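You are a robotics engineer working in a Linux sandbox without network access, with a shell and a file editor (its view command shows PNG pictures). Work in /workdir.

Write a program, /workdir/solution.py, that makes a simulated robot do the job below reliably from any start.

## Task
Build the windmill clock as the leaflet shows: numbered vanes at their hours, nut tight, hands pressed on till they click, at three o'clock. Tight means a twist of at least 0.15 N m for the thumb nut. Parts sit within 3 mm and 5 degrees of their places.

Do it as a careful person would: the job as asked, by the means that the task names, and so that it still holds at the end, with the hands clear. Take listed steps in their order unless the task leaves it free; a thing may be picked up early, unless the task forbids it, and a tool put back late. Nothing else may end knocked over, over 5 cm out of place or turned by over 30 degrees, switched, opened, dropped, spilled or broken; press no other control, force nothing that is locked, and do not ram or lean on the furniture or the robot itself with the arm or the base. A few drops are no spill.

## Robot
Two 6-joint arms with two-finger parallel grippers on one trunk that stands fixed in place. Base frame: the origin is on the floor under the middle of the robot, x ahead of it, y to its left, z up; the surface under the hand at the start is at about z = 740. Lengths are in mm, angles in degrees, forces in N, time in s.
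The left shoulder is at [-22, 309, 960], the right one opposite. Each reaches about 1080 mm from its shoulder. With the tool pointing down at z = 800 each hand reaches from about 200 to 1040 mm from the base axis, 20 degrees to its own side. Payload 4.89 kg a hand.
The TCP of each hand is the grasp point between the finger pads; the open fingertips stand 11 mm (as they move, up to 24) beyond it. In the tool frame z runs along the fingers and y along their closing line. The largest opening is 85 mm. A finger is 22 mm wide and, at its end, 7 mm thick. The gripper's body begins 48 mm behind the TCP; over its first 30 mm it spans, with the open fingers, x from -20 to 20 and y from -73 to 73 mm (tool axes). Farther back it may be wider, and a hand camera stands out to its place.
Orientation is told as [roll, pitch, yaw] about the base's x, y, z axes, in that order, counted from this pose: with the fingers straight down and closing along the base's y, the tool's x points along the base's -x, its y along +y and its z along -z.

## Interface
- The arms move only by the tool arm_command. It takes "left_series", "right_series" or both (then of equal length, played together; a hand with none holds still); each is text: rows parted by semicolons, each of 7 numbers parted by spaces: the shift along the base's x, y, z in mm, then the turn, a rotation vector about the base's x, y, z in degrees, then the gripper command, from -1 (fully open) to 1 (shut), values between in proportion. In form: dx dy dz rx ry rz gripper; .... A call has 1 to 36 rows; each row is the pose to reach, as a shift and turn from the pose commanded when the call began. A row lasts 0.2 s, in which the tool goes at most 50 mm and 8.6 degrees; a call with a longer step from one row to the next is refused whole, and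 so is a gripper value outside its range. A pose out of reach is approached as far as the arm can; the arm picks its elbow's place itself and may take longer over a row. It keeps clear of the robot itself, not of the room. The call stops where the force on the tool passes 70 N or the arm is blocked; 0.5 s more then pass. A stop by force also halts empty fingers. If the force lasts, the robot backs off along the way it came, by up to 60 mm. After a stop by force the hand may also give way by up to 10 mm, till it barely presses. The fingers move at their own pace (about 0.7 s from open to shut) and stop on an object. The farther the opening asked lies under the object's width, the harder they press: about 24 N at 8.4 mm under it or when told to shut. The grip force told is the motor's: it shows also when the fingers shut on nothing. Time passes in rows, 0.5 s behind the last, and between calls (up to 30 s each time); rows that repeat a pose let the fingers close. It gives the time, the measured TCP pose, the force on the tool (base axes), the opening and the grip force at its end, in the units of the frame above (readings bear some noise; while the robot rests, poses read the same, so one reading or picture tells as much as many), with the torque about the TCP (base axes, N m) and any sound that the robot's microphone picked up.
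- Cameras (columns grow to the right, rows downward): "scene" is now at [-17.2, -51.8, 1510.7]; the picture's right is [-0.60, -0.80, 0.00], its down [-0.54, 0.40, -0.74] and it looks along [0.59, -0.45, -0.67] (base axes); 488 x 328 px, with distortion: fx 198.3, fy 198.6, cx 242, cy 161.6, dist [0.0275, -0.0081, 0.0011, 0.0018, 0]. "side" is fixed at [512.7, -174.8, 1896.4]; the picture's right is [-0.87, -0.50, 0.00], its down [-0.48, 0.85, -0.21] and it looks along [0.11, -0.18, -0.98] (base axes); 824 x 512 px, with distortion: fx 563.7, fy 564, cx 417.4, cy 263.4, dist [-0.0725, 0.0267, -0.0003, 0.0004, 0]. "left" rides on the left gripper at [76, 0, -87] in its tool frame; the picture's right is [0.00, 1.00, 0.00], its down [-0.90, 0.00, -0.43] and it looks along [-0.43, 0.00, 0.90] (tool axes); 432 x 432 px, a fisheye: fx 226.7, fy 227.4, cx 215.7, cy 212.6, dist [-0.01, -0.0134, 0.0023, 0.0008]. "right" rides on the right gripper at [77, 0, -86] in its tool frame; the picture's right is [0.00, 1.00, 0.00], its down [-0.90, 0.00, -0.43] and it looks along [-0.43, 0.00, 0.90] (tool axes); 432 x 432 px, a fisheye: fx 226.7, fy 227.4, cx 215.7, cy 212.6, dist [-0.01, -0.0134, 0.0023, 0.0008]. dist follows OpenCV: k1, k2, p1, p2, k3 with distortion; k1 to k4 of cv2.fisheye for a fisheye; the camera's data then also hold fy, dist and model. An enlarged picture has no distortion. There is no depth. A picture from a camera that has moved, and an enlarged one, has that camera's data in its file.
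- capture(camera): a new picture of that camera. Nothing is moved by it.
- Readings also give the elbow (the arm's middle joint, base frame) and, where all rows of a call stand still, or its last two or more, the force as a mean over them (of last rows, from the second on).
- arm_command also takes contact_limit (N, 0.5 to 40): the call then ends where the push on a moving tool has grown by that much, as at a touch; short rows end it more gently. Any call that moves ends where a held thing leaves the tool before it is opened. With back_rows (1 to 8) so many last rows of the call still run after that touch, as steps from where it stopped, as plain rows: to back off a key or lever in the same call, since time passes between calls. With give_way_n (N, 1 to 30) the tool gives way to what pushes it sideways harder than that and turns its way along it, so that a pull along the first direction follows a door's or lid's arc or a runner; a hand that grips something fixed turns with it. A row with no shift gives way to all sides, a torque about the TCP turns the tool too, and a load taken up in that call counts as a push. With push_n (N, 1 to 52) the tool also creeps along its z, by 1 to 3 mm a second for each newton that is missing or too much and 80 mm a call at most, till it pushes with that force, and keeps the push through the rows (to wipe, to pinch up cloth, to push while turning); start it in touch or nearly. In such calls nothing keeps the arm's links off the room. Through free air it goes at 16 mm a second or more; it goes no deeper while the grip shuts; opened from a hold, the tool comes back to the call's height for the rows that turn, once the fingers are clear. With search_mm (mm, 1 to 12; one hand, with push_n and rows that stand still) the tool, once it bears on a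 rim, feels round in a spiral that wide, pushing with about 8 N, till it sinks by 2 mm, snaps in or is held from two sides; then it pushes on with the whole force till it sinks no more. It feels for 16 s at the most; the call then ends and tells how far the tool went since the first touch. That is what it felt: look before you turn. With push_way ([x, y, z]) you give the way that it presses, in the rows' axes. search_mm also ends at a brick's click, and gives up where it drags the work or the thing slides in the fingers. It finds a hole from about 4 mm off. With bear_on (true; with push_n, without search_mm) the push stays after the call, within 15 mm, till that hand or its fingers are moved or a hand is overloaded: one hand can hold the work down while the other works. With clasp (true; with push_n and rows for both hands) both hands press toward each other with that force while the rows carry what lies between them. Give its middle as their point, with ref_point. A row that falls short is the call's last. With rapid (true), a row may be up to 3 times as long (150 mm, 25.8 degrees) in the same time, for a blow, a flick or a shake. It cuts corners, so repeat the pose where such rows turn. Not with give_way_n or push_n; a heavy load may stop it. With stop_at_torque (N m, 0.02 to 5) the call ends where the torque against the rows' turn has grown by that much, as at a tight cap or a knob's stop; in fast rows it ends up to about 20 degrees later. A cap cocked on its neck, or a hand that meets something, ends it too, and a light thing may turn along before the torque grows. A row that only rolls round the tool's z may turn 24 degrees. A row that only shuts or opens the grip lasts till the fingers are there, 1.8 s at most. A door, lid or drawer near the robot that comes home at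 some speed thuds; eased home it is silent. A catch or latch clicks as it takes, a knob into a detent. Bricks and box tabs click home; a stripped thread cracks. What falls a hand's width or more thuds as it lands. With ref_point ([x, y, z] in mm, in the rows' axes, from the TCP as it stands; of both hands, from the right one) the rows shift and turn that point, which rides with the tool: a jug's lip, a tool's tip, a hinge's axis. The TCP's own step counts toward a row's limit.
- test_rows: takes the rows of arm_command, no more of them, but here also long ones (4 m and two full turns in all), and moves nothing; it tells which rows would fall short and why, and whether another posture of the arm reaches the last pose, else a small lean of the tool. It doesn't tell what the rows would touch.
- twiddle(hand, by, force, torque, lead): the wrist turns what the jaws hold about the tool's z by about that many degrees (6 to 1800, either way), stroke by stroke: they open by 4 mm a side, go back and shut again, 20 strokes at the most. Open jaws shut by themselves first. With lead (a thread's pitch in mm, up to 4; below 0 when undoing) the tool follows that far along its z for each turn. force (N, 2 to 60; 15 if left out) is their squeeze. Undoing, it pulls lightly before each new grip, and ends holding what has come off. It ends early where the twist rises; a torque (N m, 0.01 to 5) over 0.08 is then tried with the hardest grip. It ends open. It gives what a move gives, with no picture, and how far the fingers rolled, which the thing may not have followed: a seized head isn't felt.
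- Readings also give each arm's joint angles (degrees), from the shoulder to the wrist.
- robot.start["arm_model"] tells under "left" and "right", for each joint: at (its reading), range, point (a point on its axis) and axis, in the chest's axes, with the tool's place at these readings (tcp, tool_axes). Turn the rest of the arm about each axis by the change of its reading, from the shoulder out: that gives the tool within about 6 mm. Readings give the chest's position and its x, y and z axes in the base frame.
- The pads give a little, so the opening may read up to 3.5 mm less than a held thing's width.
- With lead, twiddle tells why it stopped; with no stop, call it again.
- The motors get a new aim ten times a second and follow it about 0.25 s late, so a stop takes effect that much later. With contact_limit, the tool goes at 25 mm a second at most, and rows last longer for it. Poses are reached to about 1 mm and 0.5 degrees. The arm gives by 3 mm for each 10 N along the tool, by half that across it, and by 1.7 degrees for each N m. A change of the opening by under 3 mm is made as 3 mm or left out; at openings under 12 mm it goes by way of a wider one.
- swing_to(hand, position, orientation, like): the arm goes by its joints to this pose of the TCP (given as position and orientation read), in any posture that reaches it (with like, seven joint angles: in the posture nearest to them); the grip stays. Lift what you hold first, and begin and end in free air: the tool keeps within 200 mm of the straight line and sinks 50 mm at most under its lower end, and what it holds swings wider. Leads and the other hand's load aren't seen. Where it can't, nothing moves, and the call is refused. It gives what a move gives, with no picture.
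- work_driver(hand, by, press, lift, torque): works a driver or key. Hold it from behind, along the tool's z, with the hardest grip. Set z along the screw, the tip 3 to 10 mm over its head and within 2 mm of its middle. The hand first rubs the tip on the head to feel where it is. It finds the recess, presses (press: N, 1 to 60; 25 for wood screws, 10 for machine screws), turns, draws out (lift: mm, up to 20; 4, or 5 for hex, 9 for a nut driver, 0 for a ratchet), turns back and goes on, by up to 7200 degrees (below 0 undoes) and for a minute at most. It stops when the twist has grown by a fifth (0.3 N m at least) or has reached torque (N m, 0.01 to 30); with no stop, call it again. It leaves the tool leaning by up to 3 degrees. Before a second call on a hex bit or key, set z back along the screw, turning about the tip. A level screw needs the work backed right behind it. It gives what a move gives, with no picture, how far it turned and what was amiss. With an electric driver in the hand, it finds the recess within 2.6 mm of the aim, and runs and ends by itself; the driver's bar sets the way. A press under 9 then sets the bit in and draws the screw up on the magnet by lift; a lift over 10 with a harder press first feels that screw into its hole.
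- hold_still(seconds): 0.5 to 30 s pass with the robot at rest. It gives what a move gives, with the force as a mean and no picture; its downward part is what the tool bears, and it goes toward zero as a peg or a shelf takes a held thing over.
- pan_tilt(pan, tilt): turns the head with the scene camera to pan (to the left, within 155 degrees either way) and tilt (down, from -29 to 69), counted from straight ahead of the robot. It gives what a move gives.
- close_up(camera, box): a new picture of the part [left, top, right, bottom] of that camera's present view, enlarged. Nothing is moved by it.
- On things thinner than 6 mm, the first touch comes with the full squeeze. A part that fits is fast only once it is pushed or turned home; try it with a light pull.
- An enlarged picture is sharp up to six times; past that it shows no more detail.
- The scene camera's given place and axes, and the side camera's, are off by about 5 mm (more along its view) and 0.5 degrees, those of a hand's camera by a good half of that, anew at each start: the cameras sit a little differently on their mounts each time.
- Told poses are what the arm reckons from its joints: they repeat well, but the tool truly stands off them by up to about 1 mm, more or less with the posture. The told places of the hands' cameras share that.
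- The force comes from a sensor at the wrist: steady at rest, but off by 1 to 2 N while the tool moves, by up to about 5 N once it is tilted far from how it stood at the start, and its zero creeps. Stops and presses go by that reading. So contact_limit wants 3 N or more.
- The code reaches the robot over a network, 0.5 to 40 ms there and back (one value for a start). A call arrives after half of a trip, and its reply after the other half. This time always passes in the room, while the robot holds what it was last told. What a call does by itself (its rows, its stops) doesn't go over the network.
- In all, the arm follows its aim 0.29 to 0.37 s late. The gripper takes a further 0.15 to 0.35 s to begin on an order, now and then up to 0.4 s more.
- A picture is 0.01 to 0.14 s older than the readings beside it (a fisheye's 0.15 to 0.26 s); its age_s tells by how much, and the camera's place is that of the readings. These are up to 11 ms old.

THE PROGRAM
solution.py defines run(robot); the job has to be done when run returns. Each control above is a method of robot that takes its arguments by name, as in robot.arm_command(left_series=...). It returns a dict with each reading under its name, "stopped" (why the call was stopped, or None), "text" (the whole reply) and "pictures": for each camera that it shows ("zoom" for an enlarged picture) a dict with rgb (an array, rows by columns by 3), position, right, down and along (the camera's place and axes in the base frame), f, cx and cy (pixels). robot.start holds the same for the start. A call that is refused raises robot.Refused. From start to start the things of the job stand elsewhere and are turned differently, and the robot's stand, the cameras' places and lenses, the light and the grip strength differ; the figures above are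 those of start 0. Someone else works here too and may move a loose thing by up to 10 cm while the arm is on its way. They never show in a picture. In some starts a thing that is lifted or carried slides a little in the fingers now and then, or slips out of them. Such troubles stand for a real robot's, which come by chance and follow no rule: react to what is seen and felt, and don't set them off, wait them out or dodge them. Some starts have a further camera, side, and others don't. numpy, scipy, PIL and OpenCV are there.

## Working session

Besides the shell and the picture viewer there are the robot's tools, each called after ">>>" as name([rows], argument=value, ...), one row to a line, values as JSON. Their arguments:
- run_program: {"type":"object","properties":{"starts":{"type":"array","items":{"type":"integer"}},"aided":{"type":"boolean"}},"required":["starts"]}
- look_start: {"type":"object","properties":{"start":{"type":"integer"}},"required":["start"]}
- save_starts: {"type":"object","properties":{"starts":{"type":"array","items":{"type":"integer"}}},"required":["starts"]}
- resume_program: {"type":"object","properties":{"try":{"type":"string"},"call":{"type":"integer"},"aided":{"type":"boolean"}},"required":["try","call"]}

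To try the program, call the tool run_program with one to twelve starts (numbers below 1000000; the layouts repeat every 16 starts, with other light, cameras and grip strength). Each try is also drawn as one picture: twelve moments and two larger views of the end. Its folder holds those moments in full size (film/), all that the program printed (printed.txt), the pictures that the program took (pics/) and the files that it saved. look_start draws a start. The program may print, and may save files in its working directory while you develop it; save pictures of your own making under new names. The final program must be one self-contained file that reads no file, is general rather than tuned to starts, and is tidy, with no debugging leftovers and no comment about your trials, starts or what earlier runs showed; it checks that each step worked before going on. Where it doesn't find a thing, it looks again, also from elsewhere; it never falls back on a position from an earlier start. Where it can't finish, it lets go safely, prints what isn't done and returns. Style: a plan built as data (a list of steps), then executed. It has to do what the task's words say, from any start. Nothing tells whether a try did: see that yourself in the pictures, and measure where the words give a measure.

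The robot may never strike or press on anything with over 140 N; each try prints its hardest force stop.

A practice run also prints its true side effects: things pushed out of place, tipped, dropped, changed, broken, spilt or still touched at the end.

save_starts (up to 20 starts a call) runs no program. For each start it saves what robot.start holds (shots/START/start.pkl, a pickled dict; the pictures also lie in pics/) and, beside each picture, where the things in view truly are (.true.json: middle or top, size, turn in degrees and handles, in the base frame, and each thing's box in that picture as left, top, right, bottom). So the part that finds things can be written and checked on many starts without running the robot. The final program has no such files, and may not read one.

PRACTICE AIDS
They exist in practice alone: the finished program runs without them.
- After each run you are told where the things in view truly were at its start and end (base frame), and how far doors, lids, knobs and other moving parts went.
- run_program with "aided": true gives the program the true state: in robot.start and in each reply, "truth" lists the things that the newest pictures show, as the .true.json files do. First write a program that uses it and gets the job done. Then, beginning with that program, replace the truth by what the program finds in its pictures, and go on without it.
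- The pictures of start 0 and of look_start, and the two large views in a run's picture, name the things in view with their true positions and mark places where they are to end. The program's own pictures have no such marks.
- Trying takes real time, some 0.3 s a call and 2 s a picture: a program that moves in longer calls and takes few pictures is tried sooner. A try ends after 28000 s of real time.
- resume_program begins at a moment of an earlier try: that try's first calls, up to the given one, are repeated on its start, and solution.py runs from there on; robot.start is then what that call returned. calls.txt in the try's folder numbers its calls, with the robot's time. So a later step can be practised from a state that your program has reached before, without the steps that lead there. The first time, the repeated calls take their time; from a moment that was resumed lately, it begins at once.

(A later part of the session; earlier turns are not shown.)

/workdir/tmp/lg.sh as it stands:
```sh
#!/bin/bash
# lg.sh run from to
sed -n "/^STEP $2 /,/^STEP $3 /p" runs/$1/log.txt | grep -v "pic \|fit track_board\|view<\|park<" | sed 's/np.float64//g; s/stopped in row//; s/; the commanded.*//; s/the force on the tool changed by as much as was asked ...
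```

>>> run_program(starts=[406,422,405,416,411,401,404,407,408,412,413,414])

```text
start 406: the program ran to its end; ended at 857 s after 529 calls; force stops 0; side effects: none; picture: runs/057_start406/film.png
truly, at the start (base frame, mm): plain vane middle [704.0, -195.0, 753.0], turned -91.0 degrees; plain vane middle [750.0, 200.0, 753.0], turned -90.0 degrees; number three vane middle [910.0, 266.0, 754.0], turned 90.0 degrees; plain vane middle [750.0, -362.0, 753.0], turned -90.0 degrees; plain vane middle [750.0, 266.0, 753.0], turned 90.0 degrees; number six vane middle [750.0, -296.0, 754.0], turned 90.0 degrees; plain vane middle [757.0, 455.0, 751.0], turned -151.0 degrees; plain vane middle [910.0, 200.0, 753.0], turned -90.0 degrees; number nine vane middle [750.0, 332.0, 754.0], turned -90.0 degrees; plain vane middle [910.0, 332.0, 753.0], turned -90.0 degrees; plain vane middle [995.0, 450.0, 751.0], turned -123.0 degrees; hub cover middle [920.0, -265.0, 757.0], turned -90.0 degrees; thumb nut middle [769.0, -446.0, 754.0], turned 103.0 degrees; hour hand middle [888.0, -365.0, 754.0], turned 0.0 degrees; minute hand middle [901.0, -473.0, 745.0], turned -88.0 degrees; clock frame middle [852.0, -15.0, 787.0], turned -90.0 degrees
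truly, at the end (base frame, mm): plain vane middle [913.0, -61.0, 773.0], turned -120.0 degrees; plain vane middle [787.0, -95.0, 773.0], turned 150.0 degrees; number three vane middle [833.0, -107.0, 774.0], turned -180.0 degrees; plain vane middle [879.0, -95.0, 773.0], turned -150.0 degrees; plain vane middle [753.0, 32.0, 773.0], turned 60.0 degrees; number six vane middle [741.0, -14.0, 774.0], turned 90.0 degrees; plain vane middle [879.0, 65.0, 773.0], turned -29.0 degrees; plain vane middle [753.0, -61.0, 773.0], turned 120.0 degrees; number nine vane middle [833.0, 78.0, 774.0], turned 0.0 degrees; plain vane middle [787.0, 65.0, 773.0], turned 30.0 degrees; plain vane middle [913.0, 32.0, 773.0], turned -60.0 degrees; hub cover middle [833.0, -14.0, 786.0], turned -76.0 degrees; thumb nut middle [833.0, -15.0, 799.0], turned 67.0 degrees; hour hand middle [833.0, -47.0, 811.0], turned -90.0 degrees; minute hand middle [883.0, -14.0, 822.0], turned -89.0 degrees
set vane (plain at 2): the plain slipped out of the fingers
The nut is tight: it bore 0.29 N m.
press hand (minute hand at 12): the fingers did not get hold of the minute hand
reached step 22 of 22 calls 529 t 857.4 real 1706

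start 422: the program ran to its end; ended at 815 s after 479 calls; force stops 0; side effects: none; picture: runs/057_start422/film.png
truly, at the start (base frame, mm): plain vane middle [704.0, -195.0, 753.0], turned -91.0 degrees; plain vane middle [750.0, 200.0, 753.0], turned -90.0 degrees; number three vane middle [910.0, 266.0, 754.0], turned 90.0 degrees; plain vane middle [750.0, -362.0, 753.0], turned -90.0 degrees; plain vane middle [750.0, 266.0, 753.0], turned 90.0 degrees; number six vane middle [750.0, -296.0, 754.0], turned 90.0 degrees; plain vane middle [757.0, 455.0, 751.0], turned -151.0 degrees; plain vane middle [910.0, 200.0, 753.0], turned -90.0 degrees; number nine vane middle [750.0, 332.0, 754.0], turned -90.0 degrees; plain vane middle [910.0, 332.0, 753.0], turned -90.0 degrees; plain vane middle [995.0, 450.0, 751.0], turned -123.0 degrees; hub cover middle [920.0, -265.0, 757.0], turned -90.0 degrees; thumb nut middle [769.0, -446.0, 754.0], turned 103.0 degrees; hour hand middle [888.0, -365.0, 754.0], turned 0.0 degrees; minute hand middle [901.0, -473.0, 745.0], turned -88.0 degrees; clock frame middle [852.0, -15.0, 787.0], turned -90.0 degrees
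truly, at the end (base frame, mm): plain vane middle [915.0, -62.0, 773.0], turned -120.0 degrees; plain vane middle [790.0, -96.0, 773.0], turned 150.0 degrees; number three vane middle [835.0, -109.0, 774.0], turned -180.0 degrees; plain vane middle [881.0, -96.0, 773.0], turned -150.0 degrees; plain vane middle [755.0, 29.0, 773.0], turned 60.0 degrees; number six vane middle [743.0, -16.0, 774.0], turned 90.0 degrees; plain vane middle [881.0, 64.0, 773.0], turned -30.0 degrees; plain vane middle [755.0, -62.0, 773.0], turned 120.0 degrees; number nine vane middle [835.0, 76.0, 774.0], turned 0.0 degrees; plain vane middle [789.0, 63.0, 773.0], turned 30.0 degrees; plain vane middle [915.0, 30.0, 773.0], turned -60.0 degrees; hub cover middle [835.0, -16.0, 786.0], turned -65.0 degrees; thumb nut middle [835.0, -16.0, 799.0], turned 70.0 degrees; hour hand middle [835.0, -49.0, 811.0], turned -90.0 degrees; minute hand middle [885.0, -16.0, 822.0], turned -90.0 degrees
The nut is tight: it bore 0.26 N m.
reached step 22 of 22 calls 479 t 815.0 real 1641

start 405: the program ran to its end; ended at 949 s after 585 calls; force stops 0; side effects: none; picture: runs/057_start405/film.png
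truly, at the start (base frame, mm): plain vane middle [750.0, -180.0, 753.0], turned -90.0 degrees; plain vane middle [750.0, 250.0, 753.0], turned -90.0 degrees; number three vane middle [910.0, 316.0, 754.0], turned 90.0 degrees; plain vane middle [750.0, -312.0, 753.0], turned -90.0 degrees; plain vane middle [750.0, 316.0, 753.0], turned 90.0 degrees; number six vane middle [750.0, -246.0, 754.0], turned 90.0 degrees; plain vane middle [689.0, 483.0, 754.0], turned -6.0 degrees; plain vane middle [910.0, 250.0, 753.0], turned -90.0 degrees; number nine vane middle [750.0, 382.0, 754.0], turned -90.0 degrees; plain vane middle [910.0, 382.0, 753.0], turned -90.0 degrees; plain vane middle [910.0, 448.0, 753.0], turned 90.0 degrees; hub cover middle [920.0, -215.0, 757.0], turned -90.0 degrees; thumb nut middle [726.0, -386.0, 754.0], turned -176.0 degrees; hour hand middle [888.0, -315.0, 754.0], turned 0.0 degrees; minute hand middle [834.0, -452.0, 745.0], turned 108.0 degrees
truly, at the end (base frame, mm): plain vane middle [913.0, -12.0, 773.0], turned -120.0 degrees; plain vane middle [879.0, -46.0, 773.0], turned -150.0 degrees; number three vane middle [833.0, -58.0, 774.0], turned -180.0 degrees; plain vane middle [914.0, 79.0, 773.0], turned -60.0 degrees; plain vane middle [753.0, -11.0, 773.0], turned 120.0 degrees; number six vane middle [741.0, 35.0, 774.0], turned 90.0 degrees; plain vane middle [881.0, 114.0, 773.0], turned -30.0 degrees; plain vane middle [786.0, -45.0, 773.0], turned 150.0 degrees; number nine vane middle [834.0, 126.0, 774.0], turned 0.0 degrees; plain vane middle [788.0, 115.0, 773.0], turned 30.0 degrees; plain vane middle [754.0, 81.0, 773.0], turned 59.0 degrees; hub cover middle [834.0, 34.0, 786.0], turned -76.0 degrees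; thumb nut middle [834.0, 34.0, 799.0], turned 161.0 degrees; hour hand middle [833.0, 2.0, 811.0], turned -90.0 degrees; minute hand middle [883.0, 34.0, 822.0], turned -90.0 degrees
set vane (plain at 11): the plain slipped out of the fingers
set vane (plain at 11): the plain slipped out of the fingers
The nut is tight: it bore 0.26 N m.
reached step 22 of 22 calls 585 t 948.6 real 1953

start 416: the program ran to its end; ended at 752 s after 467 calls; force stops 0; side effects: none; picture: runs/057_start416/film.png
truly, at the start (base frame, mm): plain vane middle [439.0, -551.0, 753.0], turned -135.0 degrees; plain vane middle [743.0, -247.0, 753.0], turned -135.0 degrees; number three vane middle [902.0, -314.0, 754.0], turned 45.0 degrees; plain vane middle [345.0, -645.0, 753.0], turned -135.0 degrees; plain vane middle [789.0, -201.0, 753.0], turned 45.0 degrees; number six vane middle [392.0, -598.0, 754.0], turned 45.0 degrees; plain vane middle [934.0, -92.0, 753.0], turned 149.0 degrees; plain vane middle [856.0, -360.0, 753.0], turned -135.0 degrees; number nine vane middle [836.0, -154.0, 754.0], turned -135.0 degrees; plain vane middle [949.0, -267.0, 753.0], turned -135.0 degrees; plain vane middle [1027.0, -177.0, 749.0], turned -135.0 degrees; hub cover middle [562.0, -712.0, 757.0], turned 20.0 degrees; thumb nut middle [311.0, -713.0, 754.0], turned 162.0 degrees; hour hand middle [440.0, -744.0, 754.0], turned -45.0 degrees; minute hand middle [351.0, -794.0, 754.0], turned 93.0 degrees; clock frame middle [663.0, -471.0, 787.0], turned -135.0 degrees
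truly, at the end (base frame, mm): plain vane middle [673.0, -546.0, 773.0], turned -165.0 degrees; plain vane middle [561.0, -480.0, 773.0], turned 105.0 degrees; number three vane middle [585.0, -522.0, 774.0], turned 135.0 degrees; plain vane middle [674.0, -368.0, 773.0], turned -15.0 degrees; plain vane middle [561.0, -433.0, 773.0], turned 75.0 degrees; number six vane middle [585.0, -391.0, 774.0], turned 45.0 degrees; plain vane middle [739.0, -433.0, 773.0], turned -75.0 degrees; plain vane middle [626.0, -546.0, 773.0], turned 165.0 degrees; number nine vane middle [715.0, -392.0, 774.0], turned -45.0 degrees; plain vane middle [626.0, -368.0, 773.0], turned 15.0 degrees; plain vane middle [739.0, -481.0, 773.0], turned -105.0 degrees; hub cover middle [650.0, -456.0, 786.0], turned 15.0 degrees; thumb nut middle [649.0, -457.0, 799.0], turned 145.0 degrees; hour hand middle [627.0, -480.0, 811.0], turned -135.0 degrees; minute hand middle [685.0, -492.0, 822.0], turned -134.0 degrees; clock frame middle [661.0, -469.0, 787.0], turned -135.0 degrees
The nut is tight: it bore 0.27 N m.
reached step 22 of 22 calls 467 t 751.9 real 1483

start 411: the program ran to its end; ended at 873 s after 550 calls; force stops 0; side effects: none; picture: runs/057_start411/film.png
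truly, at the start (base frame, mm): plain vane middle [700.0, -230.0, 753.0], turned -90.0 degrees; plain vane middle [700.0, 200.0, 753.0], turned -90.0 degrees; number three vane middle [860.0, 266.0, 754.0], turned 90.0 degrees; plain vane middle [700.0, -362.0, 753.0], turned -90.0 degrees; plain vane middle [700.0, 266.0, 753.0], turned 90.0 degrees; number six vane middle [700.0, -296.0, 754.0], turned 90.0 degrees; plain vane middle [680.0, 442.0, 752.0], turned 91.0 degrees; plain vane middle [860.0, 200.0, 753.0], turned -90.0 degrees; number nine vane middle [700.0, 332.0, 754.0], turned -90.0 degrees; plain vane middle [860.0, 332.0, 753.0], turned -90.0 degrees; plain vane middle [952.0, 410.0, 753.0], turned 84.0 degrees; hub cover middle [870.0, -265.0, 757.0], turned -90.0 degrees; thumb nut middle [714.0, -457.0, 754.0], turned 116.0 degrees; hour hand middle [838.0, -365.0, 754.0], turned 0.0 degrees; minute hand middle [849.0, -492.0, 745.0], turned -99.0 degrees; clock frame middle [802.0, -15.0, 787.0], turned -90.0 degrees
truly, at the end (base frame, mm): plain vane middle [865.0, -60.0, 773.0], turned -120.0 degrees; plain vane middle [832.0, -93.0, 773.0], turned -150.0 degrees; number three vane middle [786.0, -106.0, 774.0], turned -179.0 degrees; plain vane middle [740.0, -93.0, 773.0], turned 151.0 degrees; plain vane middle [706.0, -60.0, 773.0], turned 120.0 degrees; number six vane middle [693.0, -14.0, 774.0], turned 90.0 degrees; plain vane middle [866.0, 33.0, 773.0], turned -60.0 degrees; plain vane middle [705.0, 32.0, 773.0], turned 60.0 degrees; number nine vane middle [786.0, 79.0, 774.0], turned 0.0 degrees; plain vane middle [739.0, 66.0, 773.0], turned 30.0 degrees; plain vane middle [832.0, 66.0, 773.0], turned -30.0 degrees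; hub cover middle [786.0, -13.0, 786.0], turned -65.0 degrees; thumb nut middle [785.0, -13.0, 799.0], turned 103.0 degrees; hour hand middle [785.0, -46.0, 811.0], turned -90.0 degrees; minute hand middle [835.0, -14.0, 822.0], turned -91.0 degrees
set vane (plain at 4): the plain slipped out of the fingers
set vane (plain at 4): the plain does not sit on its place
The nut is tight: it bore 0.21 N m.
press hand (hour hand at 3): the hour hand slipped out of the fingers
reached step 22 of 22 calls 550 t 872.8 real 1862

start 401: the program ran to its end; ended at 767 s after 477 calls; force stops 0; side effects: none; picture: runs/057_start401/film.png
truly, at the start (base frame, mm): plain vane middle [750.0, -230.0, 753.0], turned -90.0 degrees; plain vane middle [750.0, 200.0, 753.0], turned -90.0 degrees; number three vane middle [910.0, 266.0, 754.0], turned 90.0 degrees; plain vane middle [750.0, -362.0, 753.0], turned -90.0 degrees; plain vane middle [750.0, 266.0, 753.0], turned 90.0 degrees; number six vane middle [750.0, -296.0, 754.0], turned 90.0 degrees; plain vane middle [721.0, 425.0, 753.0], turned -110.0 degrees; plain vane middle [910.0, 200.0, 753.0], turned -90.0 degrees; number nine vane middle [750.0, 332.0, 754.0], turned -90.0 degrees; plain vane middle [910.0, 332.0, 753.0], turned -90.0 degrees; plain vane middle [888.0, 433.0, 753.0], turned 113.0 degrees; hub cover middle [939.0, -259.0, 757.0], turned 12.0 degrees; thumb nut middle [783.0, -476.0, 750.0], turned -110.0 degrees; hour hand middle [888.0, -365.0, 754.0], turned 0.0 degrees; minute hand middle [905.0, -420.0, 754.0], turned -90.0 degrees; clock frame middle [852.0, -15.0, 787.0], turned -90.0 degrees
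truly, at the end (base frame, mm): plain vane middle [915.0, -61.0, 773.0], turned -121.0 degrees; plain vane middle [788.0, -94.0, 773.0], turned 149.0 degrees; number three vane middle [834.0, -107.0, 774.0], turned 179.0 degrees; plain vane middle [880.0, -94.0, 773.0], turned -151.0 degrees; plain vane middle [756.0, 32.0, 773.0], turned 60.0 degrees; number six vane middle [743.0, -13.0, 774.0], turned 90.0 degrees; plain vane middle [916.0, 31.0, 773.0], turned -61.0 degrees; plain vane middle [755.0, -60.0, 773.0], turned 120.0 degrees; number nine vane middle [836.0, 78.0, 774.0], turned 0.0 degrees; plain vane middle [790.0, 66.0, 773.0], turned 30.0 degrees; plain vane middle [881.0, 65.0, 773.0], turned -31.0 degrees; hub cover middle [835.0, -14.0, 786.0], turned 16.0 degrees; thumb nut middle [835.0, -15.0, 799.0], turned -23.0 degrees; hour hand middle [835.0, -47.0, 811.0], turned -90.0 degrees; minute hand middle [885.0, -14.0, 822.0], turned -90.0 degrees
The nut is tight: it bore 0.28 N m.
reached step 22 of 22 calls 477 t 766.6 real 1635

start 404: the program ran to its end; ended at 789 s after 510 calls; force stops 0; side effects: none; picture: runs/057_start404/film.png
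truly, at the start (base frame, mm): plain vane middle [700.0, -180.0, 753.0], turned -90.0 degrees; plain vane middle [700.0, 250.0, 753.0], turned -90.0 degrees; number three vane middle [860.0, 316.0, 754.0], turned 90.0 degrees; plain vane middle [700.0, -312.0, 753.0], turned -90.0 degrees; plain vane middle [700.0, 316.0, 753.0], turned 90.0 degrees; number six vane middle [700.0, -246.0, 754.0], turned 90.0 degrees; plain vane middle [687.0, 469.0, 753.0], turned 116.0 degrees; plain vane middle [860.0, 250.0, 753.0], turned -90.0 degrees; number nine vane middle [700.0, 382.0, 754.0], turned -90.0 degrees; plain vane middle [860.0, 382.0, 753.0], turned -90.0 degrees; plain vane middle [847.0, 493.0, 753.0], turned -144.0 degrees; hub cover middle [860.0, -208.0, 757.0], turned 0.0 degrees; thumb nut middle [746.0, -422.0, 751.0], turned -56.0 degrees; hour hand middle [838.0, -315.0, 754.0], turned 0.0 degrees; minute hand middle [855.0, -370.0, 754.0], turned -90.0 degrees; clock frame middle [802.0, 35.0, 787.0], turned -90.0 degrees
truly, at the end (base frame, mm): plain vane middle [866.0, -12.0, 773.0], turned -120.0 degrees; plain vane middle [740.0, -45.0, 773.0], turned 150.0 degrees; number three vane middle [786.0, -58.0, 774.0], turned 180.0 degrees; plain vane middle [866.0, 80.0, 773.0], turned -60.0 degrees; plain vane middle [706.0, -12.0, 773.0], turned 120.0 degrees; number six vane middle [694.0, 35.0, 774.0], turned 90.0 degrees; plain vane middle [707.0, 80.0, 773.0], turned 60.0 degrees; plain vane middle [832.0, -45.0, 773.0], turned -150.0 degrees; number nine vane middle [786.0, 126.0, 774.0], turned 0.0 degrees; plain vane middle [740.0, 114.0, 773.0], turned 30.0 degrees; plain vane middle [832.0, 113.0, 773.0], turned -30.0 degrees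; hub cover middle [786.0, 34.0, 786.0], turned 20.0 degrees; thumb nut middle [786.0, 34.0, 799.0], turned -51.0 degrees; hour hand middle [786.0, 2.0, 811.0], turned -90.0 degrees; minute hand middle [836.0, 34.0, 822.0], turned -90.0 degrees
set vane (plain at 2): the plain does not sit on its place
start nut (nut at 12): the nut slipped out of the fingers
The nut is tight: it bore 0.26 N m.
reached step 22 of 22 calls 510 t 788.6 real 1611

start 407: the program ran to its end; ended at 774 s after 480 calls; force stops 0; side effects: none; picture: runs/057_start407/film.png
truly, at the start (base frame, mm): plain vane middle [750.0, -230.0, 753.0], turned -90.0 degrees; plain vane middle [750.0, 200.0, 753.0], turned -90.0 degrees; number three vane middle [910.0, 266.0, 754.0], turned 90.0 degrees; plain vane middle [750.0, -362.0, 753.0], turned -90.0 degrees; plain vane middle [750.0, 266.0, 753.0], turned 90.0 degrees; number six vane middle [750.0, -296.0, 754.0], turned 90.0 degrees; plain vane middle [727.0, 458.0, 751.0], turned 139.0 degrees; plain vane middle [910.0, 200.0, 753.0], turned -90.0 degrees; number nine vane middle [750.0, 332.0, 754.0], turned -90.0 degrees; plain vane middle [910.0, 332.0, 753.0], turned -90.0 degrees; plain vane middle [922.0, 400.0, 753.0], turned 89.0 degrees; hub cover middle [931.0, -476.0, 755.0], turned 41.0 degrees; thumb nut middle [765.0, -495.0, 745.0], turned -94.0 degrees; hour hand middle [888.0, -365.0, 754.0], turned 0.0 degrees; minute hand middle [771.0, -425.0, 754.0], turned 83.0 degrees
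truly, at the end (base frame, mm): plain vane middle [912.0, -61.0, 773.0], turned -120.0 degrees; plain vane middle [787.0, -94.0, 773.0], turned 150.0 degrees; number three vane middle [832.0, -107.0, 774.0], turned 180.0 degrees; plain vane middle [879.0, -94.0, 773.0], turned -150.0 degrees; plain vane middle [753.0, 32.0, 773.0], turned 60.0 degrees; number six vane middle [741.0, -15.0, 774.0], turned 90.0 degrees; plain vane middle [913.0, 31.0, 773.0], turned -60.0 degrees; plain vane middle [753.0, -61.0, 773.0], turned 120.0 degrees; number nine vane middle [832.0, 77.0, 774.0], turned 0.0 degrees; plain vane middle [786.0, 65.0, 773.0], turned 31.0 degrees; plain vane middle [879.0, 65.0, 773.0], turned -30.0 degrees; hub cover middle [832.0, -15.0, 786.0], turned 55.0 degrees; thumb nut middle [832.0, -14.0, 799.0], turned -112.0 degrees; hour hand middle [833.0, -47.0, 811.0], turned -89.0 degrees; minute hand middle [882.0, -14.0, 822.0], turned -90.0 degrees
The nut is tight: it bore 0.29 N m.
reached step 22 of 22 calls 480 t 774.0 real 1636

start 408: the program ran to its end; ended at 828 s after 498 calls; force stops 0; side effects: none; picture: runs/057_start408/film.png
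truly, at the start (base frame, mm): plain vane middle [750.0, -230.0, 753.0], turned -90.0 degrees; plain vane middle [750.0, 200.0, 753.0], turned -90.0 degrees; number three vane middle [910.0, 266.0, 754.0], turned 90.0 degrees; plain vane middle [750.0, -362.0, 753.0], turned -90.0 degrees; plain vane middle [750.0, 266.0, 753.0], turned 90.0 degrees; number six vane middle [750.0, -296.0, 754.0], turned 90.0 degrees; plain vane middle [706.0, 432.0, 753.0], turned 138.0 degrees; plain vane middle [910.0, 200.0, 753.0], turned -90.0 degrees; number nine vane middle [750.0, 332.0, 754.0], turned -90.0 degrees; plain vane middle [910.0, 332.0, 753.0], turned -90.0 degrees; plain vane middle [895.0, 436.0, 753.0], turned 173.0 degrees; hub cover middle [920.0, -265.0, 757.0], turned -90.0 degrees; thumb nut middle [734.0, -495.0, 745.0], turned -132.0 degrees; hour hand middle [888.0, -365.0, 754.0], turned 0.0 degrees; minute hand middle [890.0, -468.0, 754.0], turned -41.0 degrees
truly, at the end (base frame, mm): plain vane middle [916.0, -61.0, 773.0], turned -119.0 degrees; plain vane middle [791.0, -96.0, 773.0], turned 151.0 degrees; number three vane middle [837.0, -108.0, 774.0], turned -180.0 degrees; plain vane middle [883.0, -95.0, 773.0], turned -150.0 degrees; plain vane middle [756.0, 30.0, 773.0], turned 60.0 degrees; number six vane middle [744.0, -16.0, 774.0], turned 90.0 degrees; plain vane middle [915.0, 31.0, 773.0], turned -60.0 degrees; plain vane middle [757.0, -63.0, 773.0], turned 120.0 degrees; number nine vane middle [835.0, 76.0, 774.0], turned 1.0 degrees; plain vane middle [790.0, 64.0, 773.0], turned 31.0 degrees; plain vane middle [882.0, 65.0, 773.0], turned -29.0 degrees; hub cover middle [836.0, -16.0, 786.0], turned -65.0 degrees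; thumb nut middle [836.0, -16.0, 799.0], turned -139.0 degrees; hour hand middle [836.0, -48.0, 811.0], turned -90.0 degrees; minute hand middle [886.0, -15.0, 822.0], turned -89.0 degrees
The nut is tight: it bore 0.26 N m.
reached step 22 of 22 calls 498 t 827.8 real 1723

start 412: the program ran to its end; ended at 879 s after 539 calls; force stops 0; side effects: none; picture: runs/057_start412/film.png
truly, at the start (base frame, mm): plain vane middle [700.0, -180.0, 753.0], turned -90.0 degrees; plain vane middle [700.0, 250.0, 753.0], turned -90.0 degrees; number three vane middle [860.0, 316.0, 754.0], turned 90.0 degrees; plain vane middle [700.0, -312.0, 753.0], turned -90.0 degrees; plain vane middle [700.0, 316.0, 753.0], turned 90.0 degrees; number six vane middle [700.0, -246.0, 754.0], turned 90.0 degrees; plain vane middle [714.0, 461.0, 753.0], turned 74.0 degrees; plain vane middle [860.0, 250.0, 753.0], turned -90.0 degrees; number nine vane middle [700.0, 382.0, 754.0], turned -90.0 degrees; plain vane middle [860.0, 382.0, 753.0], turned -90.0 degrees; plain vane middle [860.0, 448.0, 753.0], turned 90.0 degrees; hub cover middle [881.0, -230.0, 757.0], turned -88.0 degrees; thumb nut middle [733.0, -367.0, 754.0], turned 114.0 degrees; hour hand middle [814.0, -348.0, 754.0], turned -44.0 degrees; minute hand middle [792.0, -446.0, 745.0], turned -95.0 degrees; clock frame middle [802.0, 35.0, 787.0], turned -90.0 degrees
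truly, at the end (base frame, mm): plain vane middle [861.0, -19.0, 773.0], turned -124.0 degrees; plain vane middle [732.0, -42.0, 773.0], turned 145.0 degrees; number three vane middle [777.0, -58.0, 774.0], turned 176.0 degrees; plain vane middle [868.0, 74.0, 773.0], turned -65.0 degrees; plain vane middle [701.0, -6.0, 773.0], turned 115.0 degrees; number six vane middle [692.0, 41.0, 774.0], turned 85.0 degrees; plain vane middle [709.0, 86.0, 773.0], turned 55.0 degrees; plain vane middle [824.0, -50.0, 773.0], turned -154.0 degrees; number nine vane middle [792.0, 126.0, 774.0], turned -4.0 degrees; plain vane middle [745.0, 117.0, 773.0], turned 26.0 degrees; plain vane middle [837.0, 110.0, 773.0], turned -34.0 degrees; hub cover middle [784.0, 34.0, 786.0], turned -90.0 degrees; thumb nut middle [785.0, 34.0, 799.0], turned 94.0 degrees; hour hand middle [783.0, 1.0, 811.0], turned -94.0 degrees; minute hand middle [834.0, 30.0, 822.0], turned -94.0 degrees
set vane (IX at 9): the IX slipped out of the fingers
start nut (nut at 12): the nut slipped out of the fingers
The nut is tight: it bore 0.26 N m.
reached step 22 of 22 calls 539 t 878.6 real 1999

start 413: the program ran to its end; ended at 778 s after 466 calls; force stops 0; side effects: none; picture: runs/057_start413/film.png
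truly, at the start (base frame, mm): plain vane middle [800.0, -180.0, 753.0], turned -90.0 degrees; plain vane middle [800.0, 250.0, 753.0], turned -90.0 degrees; number three vane middle [960.0, 316.0, 754.0], turned 90.0 degrees; plain vane middle [800.0, -312.0, 753.0], turned -90.0 degrees; plain vane middle [800.0, 316.0, 753.0], turned 90.0 degrees; number six vane middle [800.0, -246.0, 754.0], turned 90.0 degrees; plain vane middle [786.0, 482.0, 753.0], turned -87.0 degrees; plain vane middle [960.0, 250.0, 753.0], turned -90.0 degrees; number nine vane middle [800.0, 382.0, 754.0], turned -90.0 degrees; plain vane middle [960.0, 382.0, 753.0], turned -90.0 degrees; plain vane middle [960.0, 448.0, 753.0], turned 90.0 degrees; hub cover middle [959.0, -215.0, 757.0], turned -89.0 degrees; thumb nut middle [812.0, -401.0, 754.0], turned 47.0 degrees; hour hand middle [938.0, -315.0, 754.0], turned 0.0 degrees; minute hand middle [965.0, -434.0, 754.0], turned 151.0 degrees
truly, at the end (base frame, mm): plain vane middle [928.0, -46.0, 773.0], turned -151.0 degrees; plain vane middle [963.0, -13.0, 773.0], turned -120.0 degrees; number three vane middle [882.0, -58.0, 774.0], turned 179.0 degrees; plain vane middle [836.0, -45.0, 773.0], turned 149.0 degrees; plain vane middle [804.0, -11.0, 773.0], turned 119.0 degrees; number six vane middle [792.0, 35.0, 774.0], turned 90.0 degrees; plain vane middle [931.0, 113.0, 773.0], turned -30.0 degrees; plain vane middle [964.0, 79.0, 773.0], turned -61.0 degrees; number nine vane middle [885.0, 127.0, 774.0], turned -1.0 degrees; plain vane middle [838.0, 115.0, 773.0], turned 30.0 degrees; plain vane middle [804.0, 82.0, 773.0], turned 59.0 degrees; hub cover middle [883.0, 34.0, 786.0], turned -95.0 degrees;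 thumb nut middle [884.0, 34.0, 799.0], turned 38.0 degrees; hour hand middle [884.0, 2.0, 811.0], turned -90.0 degrees; minute hand middle [933.0, 34.0, 822.0], turned -90.0 degrees; door middle [100.0, -622.0, 999.0], turned to 0.0 degrees (shut 0.0, open 100.0)
truly, parts that move: door turns from 0 (shut) to 100 (open) degrees: 0 at the start, 0 to 0 on the way, 0 at the end
The nut is tight: it bore 0.26 N m.
reached step 22 of 22 calls 466 t 777.8 real 1694

start 414: the program ran to its end; ended at 799 s after 505 calls; force stops 0; side effects: none; picture: runs/057_start414/film.png
truly, at the start (base frame, mm): plain vane middle [800.0, -230.0, 753.0], turned -90.0 degrees; plain vane middle [800.0, 200.0, 753.0], turned -90.0 degrees; number three vane middle [960.0, 266.0, 754.0], turned 90.0 degrees; plain vane middle [800.0, -362.0, 753.0], turned -90.0 degrees; plain vane middle [800.0, 266.0, 753.0], turned 90.0 degrees; number six vane middle [800.0, -296.0, 754.0], turned 90.0 degrees; plain vane middle [788.0, 443.0, 752.0], turned 122.0 degrees; plain vane middle [960.0, 200.0, 753.0], turned -90.0 degrees; number nine vane middle [800.0, 332.0, 754.0], turned -90.0 degrees; plain vane middle [960.0, 332.0, 753.0], turned -90.0 degrees; plain vane middle [959.0, 438.0, 753.0], turned 105.0 degrees; hub cover middle [970.0, -265.0, 757.0], turned -90.0 degrees; thumb nut middle [789.0, -451.0, 754.0], turned -30.0 degrees; hour hand middle [938.0, -365.0, 754.0], turned 0.0 degrees; minute hand middle [884.0, -417.0, 754.0], turned 94.0 degrees
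truly, at the end (base frame, mm): plain vane middle [964.0, -61.0, 773.0], turned -120.0 degrees; plain vane middle [838.0, -94.0, 773.0], turned 151.0 degrees; number three vane middle [884.0, -106.0, 774.0], turned -180.0 degrees; plain vane middle [930.0, -94.0, 773.0], turned -150.0 degrees; plain vane middle [804.0, -60.0, 773.0], turned 120.0 degrees; number six vane middle [792.0, -14.0, 774.0], turned 90.0 degrees; plain vane middle [964.0, 32.0, 773.0], turned -60.0 degrees; plain vane middle [838.0, 66.0, 773.0], turned 31.0 degrees; number nine vane middle [884.0, 78.0, 774.0], turned 0.0 degrees; plain vane middle [930.0, 66.0, 773.0], turned -30.0 degrees; plain vane middle [804.0, 32.0, 773.0], turned 60.0 degrees; hub cover middle [884.0, -14.0, 786.0], turned -98.0 degrees; thumb nut middle [884.0, -14.0, 799.0], turned -53.0 degrees; hour hand middle [885.0, -47.0, 811.0], turned -89.0 degrees; minute hand middle [934.0, -14.0, 822.0], turned -90.0 degrees
start nut (nut at 12): the nut slipped out of the fingers
The nut is tight: it bore 0.27 N m.
reached step 22 of 22 calls 505 t 798.7 real 1724
```

```bash
cd /workdir && tmp/lg.sh 057_start411 17 18 170 | tail -32; echo ======; tmp/lg.sh 057_start412 17 18 170 | tail -28; grep "fit track_wheel" runs/057_start412/log.txt | awk '{print $10}' | tr '\n' ' '
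```

```text
#429 t723/1507 arm_ r run_down<wring {'stop_at_torque': 0.15} (785.9 -13.7 822.0) (0.1 0.1 99.5) w 25.9 F (0.2 0.0 -0.3) Mz -0.12  STOP  12 (right hand): the torque grew 
#430 t724/1511 arm_ r wring<tighten_nut  (785.5 -13.6 823.6) (0.2 0.1 99.7) w 25.9 F (0.3 -0.1 -6.6) Mz 0.01  
#431 t726/1515 arm_ r set_opening<wring  (785.6 -13.6 824.1) (0.1 0.1 99.8) w 38.3 F (0.2 0.2 -2.6) Mz 0.03  
#432 t729/1518 arm_ r wring<tighten_nut  (785.2 -14.4 822.9) (0.2 0.0 175.0) w 38.3 F (0.1 -0.1 -0.7) Mz 0.02  
#433 t730/1520 arm_ r set_opening<wring  (785.2 -14.2 823.0) (0.2 0.0 175.0) w 26.7 F (-0.1 0.4 -0.6) Mz 0.03  
#434 t731/1524 arm_ r wring<tighten_nut  (785.2 -14.1 823.0) (0.2 0.1 175.0) w 26.7 F (-2.4 -1.0 8.7) Mz 0.03  
#435 t732/1528 arm_ r nip_up<wring  (785.5 -14.2 822.5) (0.2 0.2 172.1) w 26.7 F (-1.6 -0.5 7.8) Mz 0.11  
#436 t733/1531 arm_ r nip_up<wring  (785.8 -14.2 822.0) (0.2 0.4 169.1) w 26.7 F (-1.4 -0.8 5.8) Mz 0.1  
#437 t734/1535 arm_ r nip_up<wring  (785.7 -14.2 821.6) (0.2 0.0 166.1) w 26.7 F (-1.5 0.5 7.3) Mz -0.02  
#438 t735/1539 arm_ r nip_up<wring  (786.1 -14.2 821.2) (0.2 0.2 163.0) w 26.5 F (-1.2 -0.1 6.3) Mz 0.03  
#439 t736/1544 arm_ r nip_up<wring  (785.8 -14.2 820.9) (0.0 0.4 160.4) w 25.9 F (0.7 0.2 4.4) Mz 0.12  
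#440 t737/1548 arm_ r nip_up<wring  (786.1 -14.2 820.8) (0.2 0.0 157.3) w 25.9 F (-0.6 -0.3 5.0) Mz 0.15  
#441 t738/1553 arm_ r nip_up<wring  (785.9 -14.2 820.8) (0.0 0.1 154.4) w 25.9 F (1.4 0.0 5.0) Mz 0.16  
#442 t739/1558 arm_ r nip_up<wring  (786.0 -14.3 820.7) (0.0 0.2 151.6) w 26.5 F (-1.6 0.0 5.3) Mz 0.22  
#443 t740/1563 arm_ r nip_up<wring  (785.9 -14.6 820.8) (0.1 0.0 148.5) w 26.5 F (1.6 0.9 4.3) Mz 0.2  
#444 t741/1567 arm_ r nip_up<wring  (785.8 -14.5 820.7) (-0.1 0.2 145.4) w 26.5 F (-2.3 -0.7 5.5) Mz 0.24  
#445 t742/1571 arm_ r nip_up<wring  (785.7 -14.5 820.5) (-0.1 0.0 142.4) w 26.5 F (-0.4 -0.4 2.8) Mz 0.23  
#446 t743/1576 arm_ r nip_up<wring  (785.9 -14.7 820.3) (-0.1 0.0 139.5) w 26.7 F (-1.5 -0.4 3.3) Mz 0.2  
#447 t744/1580 arm_ r nip_up<wring  (785.7 -14.3 820.1) (-0.2 0.0 136.4) w 26.7 F (-1.7 -0.1 3.1) Mz 0.15  
#448 t745/1584 arm_ r nip_up<wring  (785.9 -14.5 820.0) (-0.2 0.1 133.5) w 26.7 F (-0.6 -0.6 2.3) Mz 0.16  
#449 t746/1587 arm_ r nip_up<wring  (785.9 -14.7 819.8) (-0.4 0.2 130.2) w 26.7 F (2.1 0.5 2.8) Mz 0.12  
#450 t747/1591 arm_ r nip_up<wring  (785.8 -14.3 819.7) (-0.1 -0.1 127.3) w 26.7 F (-1.1 -0.6 2.9) Mz 0.09  
  == nip_up 0.21000000000000002
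#451 t749/1598 arm_ r wring<tighten_nut  (785.6 -14.5 823.1) (0.1 -0.2 127.2) w 26.7 F (0.0 0.3 -0.6) Mz 0.01  
#452 t751/1601 arm_ r set_opening<wring  (785.4 -14.5 822.7) (0.1 -0.2 127.2) w 38.1 F (-0.1 0.1 -2.0) Mz 0.0  
#453 t752/1602 arm_ r tighten_nut<perform  (785.3 -14.2 858.0) (0.1 -0.2 127.1) w 38.1 F (0.2 0.0 -0.9) Mz 0.0  
#454 t754/1603 hold r look_at_seat<tighten_nut {'seconds': 0.5} (785.2 -14.2 857.9) (0.1 -0.2 127.1) w 38.1 F (-0.1 0.1 -0.9) Mz 0.0  
     fit track_wheel 4894 0.77 [785.1 -13.9 749.0 | yaw 0.1 lean 0.0] (-0.4 0.2 -0.0 -0.0 0.0 -0.2)
     fit track_wheel 4894 0.78 [785.1 -13.8 748.6 | yaw 0.1 lean 0.0] (-0.1 0.1 -0.4 -0.0 0.0 -0.0)
  == is_seated (('nut', 12), True)
PRINT The nut is tight: it bore 0.21 N m.
STEP 18 press hand (hour hand at 3) call 455
======
#463 t789/1786 arm_ r nip_up<wring  (784.8 33.5 818.0) (-0.1 0.0 149.2) w 26.4 F (-0.7 -0.5 2.9) Mz 0.05  
#464 t790/1793 arm_ r nip_up<wring  (785.0 33.4 817.8) (-0.1 0.0 146.3) w 26.0 F (0.4 -1.0 3.2) Mz 0.15  
#465 t792/1798 arm_ r nip_up<wring  (785.0 33.4 817.8) (-0.1 0.0 143.7) w 26.4 F (-0.9 -1.7 3.6) Mz 0.2  
#466 t793/1803 arm_ r nip_up<wring  (785.0 33.3 817.7) (-0.1 0.1 140.7) w 26.4 F (-0.3 -0.9 3.1) Mz 0.22  
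#467 t794/1808 arm_ r nip_up<wring  (785.1 33.3 817.7) (-0.1 0.1 137.6) w 26.4 F (-0.4 -1.0 3.3) Mz 0.27  
#468 t795/1813 arm_ r nip_up<wring  (785.1 33.2 817.5) (-0.1 0.1 134.7) w 26.4 F (-0.9 -1.2 2.3) Mz 0.23  
#469 t796/1822 arm_ r nip_up<wring  (785.3 32.9 817.5) (0.0 0.2 131.5) w 26.8 F (0.6 -1.1 3.1) Mz 0.25  
  == nip_up 0.26
#470 t798/1832 arm_ r wring<tighten_nut  (785.0 32.6 820.1) (0.0 0.1 131.1) w 26.8 F (0.3 -0.2 -0.8) Mz -0.02  
#471 t800/1835 arm_ r set_opening<wring  (785.0 32.6 820.2) (0.0 0.1 131.1) w 38.0 F (0.7 -0.1 -2.1) Mz -0.02  
#472 t801/1836 arm_ r tighten_nut<perform  (784.7 33.7 855.0) (0.0 0.1 131.1) w 38.0 F (1.2 0.3 -1.3) Mz -0.03  
#473 t802/1837 hold r look_at_seat<tighten_nut {'seconds': 0.5} (784.7 33.6 855.0) (0.0 0.1 131.1) w 38.0 F (1.1 0.1 -1.0) Mz -0.04  
     fit track_wheel 4894 0.17 [784.9 32.6 749.0 | yaw -0.1 lean 0.0] (-0.0 -1.1 -0.0 -0.0 -0.0 0.0)
     fit track_wheel 4894 0.17 [784.9 32.6 749.0 | yaw -0.2 lean 0.0] (0.0 -0.0 -0.0 -0.0 -0.0 -0.0)
     fit track_wheel 4894 0.36 [784.5 33.4 749.0 | yaw -5.4 lean 0.0] (-0.4 -0.4 0.0 -0.0 0.0 2.7)
     fit track_wheel 4894 0.75 [785.1 32.5 749.0 | yaw -4.7 lean 0.0] (0.2 -1.2 -0.0 -0.0 0.0 -0.6)
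     fit track_wheel 4894 0.23 [784.8 32.6 749.0 | yaw 5.0 lean 0.0] (-0.1 -1.2 -0.0 -0.0 0.0 1.1)
     fit track_wheel 4894 0.22 [784.9 32.6 749.0 | yaw 5.8 lean 0.0] (-0.0 -1.2 -0.0 -0.0 0.0 -2.0)
     fit track_wheel 4894 0.13 [793.3 32.8 749.0 | yaw -0.6 lean 0.0] (1.4 -0.9 -0.0 -0.0 0.0 -0.4)
     fit track_wheel 4894 0.12 [787.1 40.6 749.0 | yaw -0.3 lean 0.0] (-1.3 0.8 0.0 -0.0 -0.0 -0.2)
     fit track_wheel 4894 0.14 [783.7 41.0 749.0 | yaw -1.3 lean 0.0] (2.3 1.2 0.0 -0.0 -0.0 -1.2)
     fit track_wheel 4894 0.15 [777.9 33.7 749.0 | yaw -0.9 lean 0.0] (-0.0 -0.1 -0.0 0.0 -0.0 -0.8)
     fit track_wheel 4894 0.23 [783.4 29.1 749.0 | yaw -2.7 lean 0.0] (2.0 1.4 0.0 -0.0 -0.0 -2.5)
     fit track_wheel 4894 0.17 [789.0 27.8 749.0 | yaw -1.3 lean 0.0] (0.6 0.1 0.0 0.0 -0.0 -1.2)
     fit track_wheel 4894 0.75 [785.1 32.6 748.8 | yaw -4.7 lean 0.0] (-0.0 0.0 -0.2 -0.0 0.0 0.0)
  == is_seated (('nut', 12), True)
PRINT The nut is tight: it bore 0.26 N m.
STEP 18 press hand (hour hand at 3) call 474
-0.1 -0.1 -9.5 -3.9 2.5 6.9 2.4 2.4 0.7 -1.4 0.3 1.4 -0.1 -0.0 -0.0 -8.5 -1.9 3.7 8.2 1.4 -1.4 0.8 0.3 -0.8 0.6 -0.0 -0.1 -0.1 -7.7 -0.1 0.3 9.1 0.1 -0.6 -0.7 -2.1 -0.4 0.1 -0.1 -0.1 -0.1 -0.1 -0.1 -0.1 -0.1 0.1 0.1 -0.0 -0.0 -0.0 -0.0 -0.2 -0.2 -0.2 -0.2 -0.1 -0.1 -0.1 -0.1 -0.1 -0.1 -0.1 -0.1 -0.0 -0.0 -0.1 -0.1 -0.1 -0.1 -0.1 -0.1 -0.1 -0.1 -0.1 -0.1 -0.1 -0.1 -0.1 -0.1 -0.1 -0.1 -0.2 -0.2 -0.1 -0.1 -0.1 -0.1 -0.2 -0.2 -0.2 -0.2 -0.2 -0.2 -0.1 -0.1 -0.2 -0.2 -0.2 -0.2 -0.1 -0.1 -0.1 -0.2 -5.4 -4.7 5.0 5.8 -0.6 -0.3 -1.3 -0.9 -2.7 -1.3 -4.7 -4.8 -4.8 -4.7 -4.7 -4.7 -4.7 -4.8 -4.8 -4.7 -4.7 -4.7 -4.7 -4.7 -4.7 
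```

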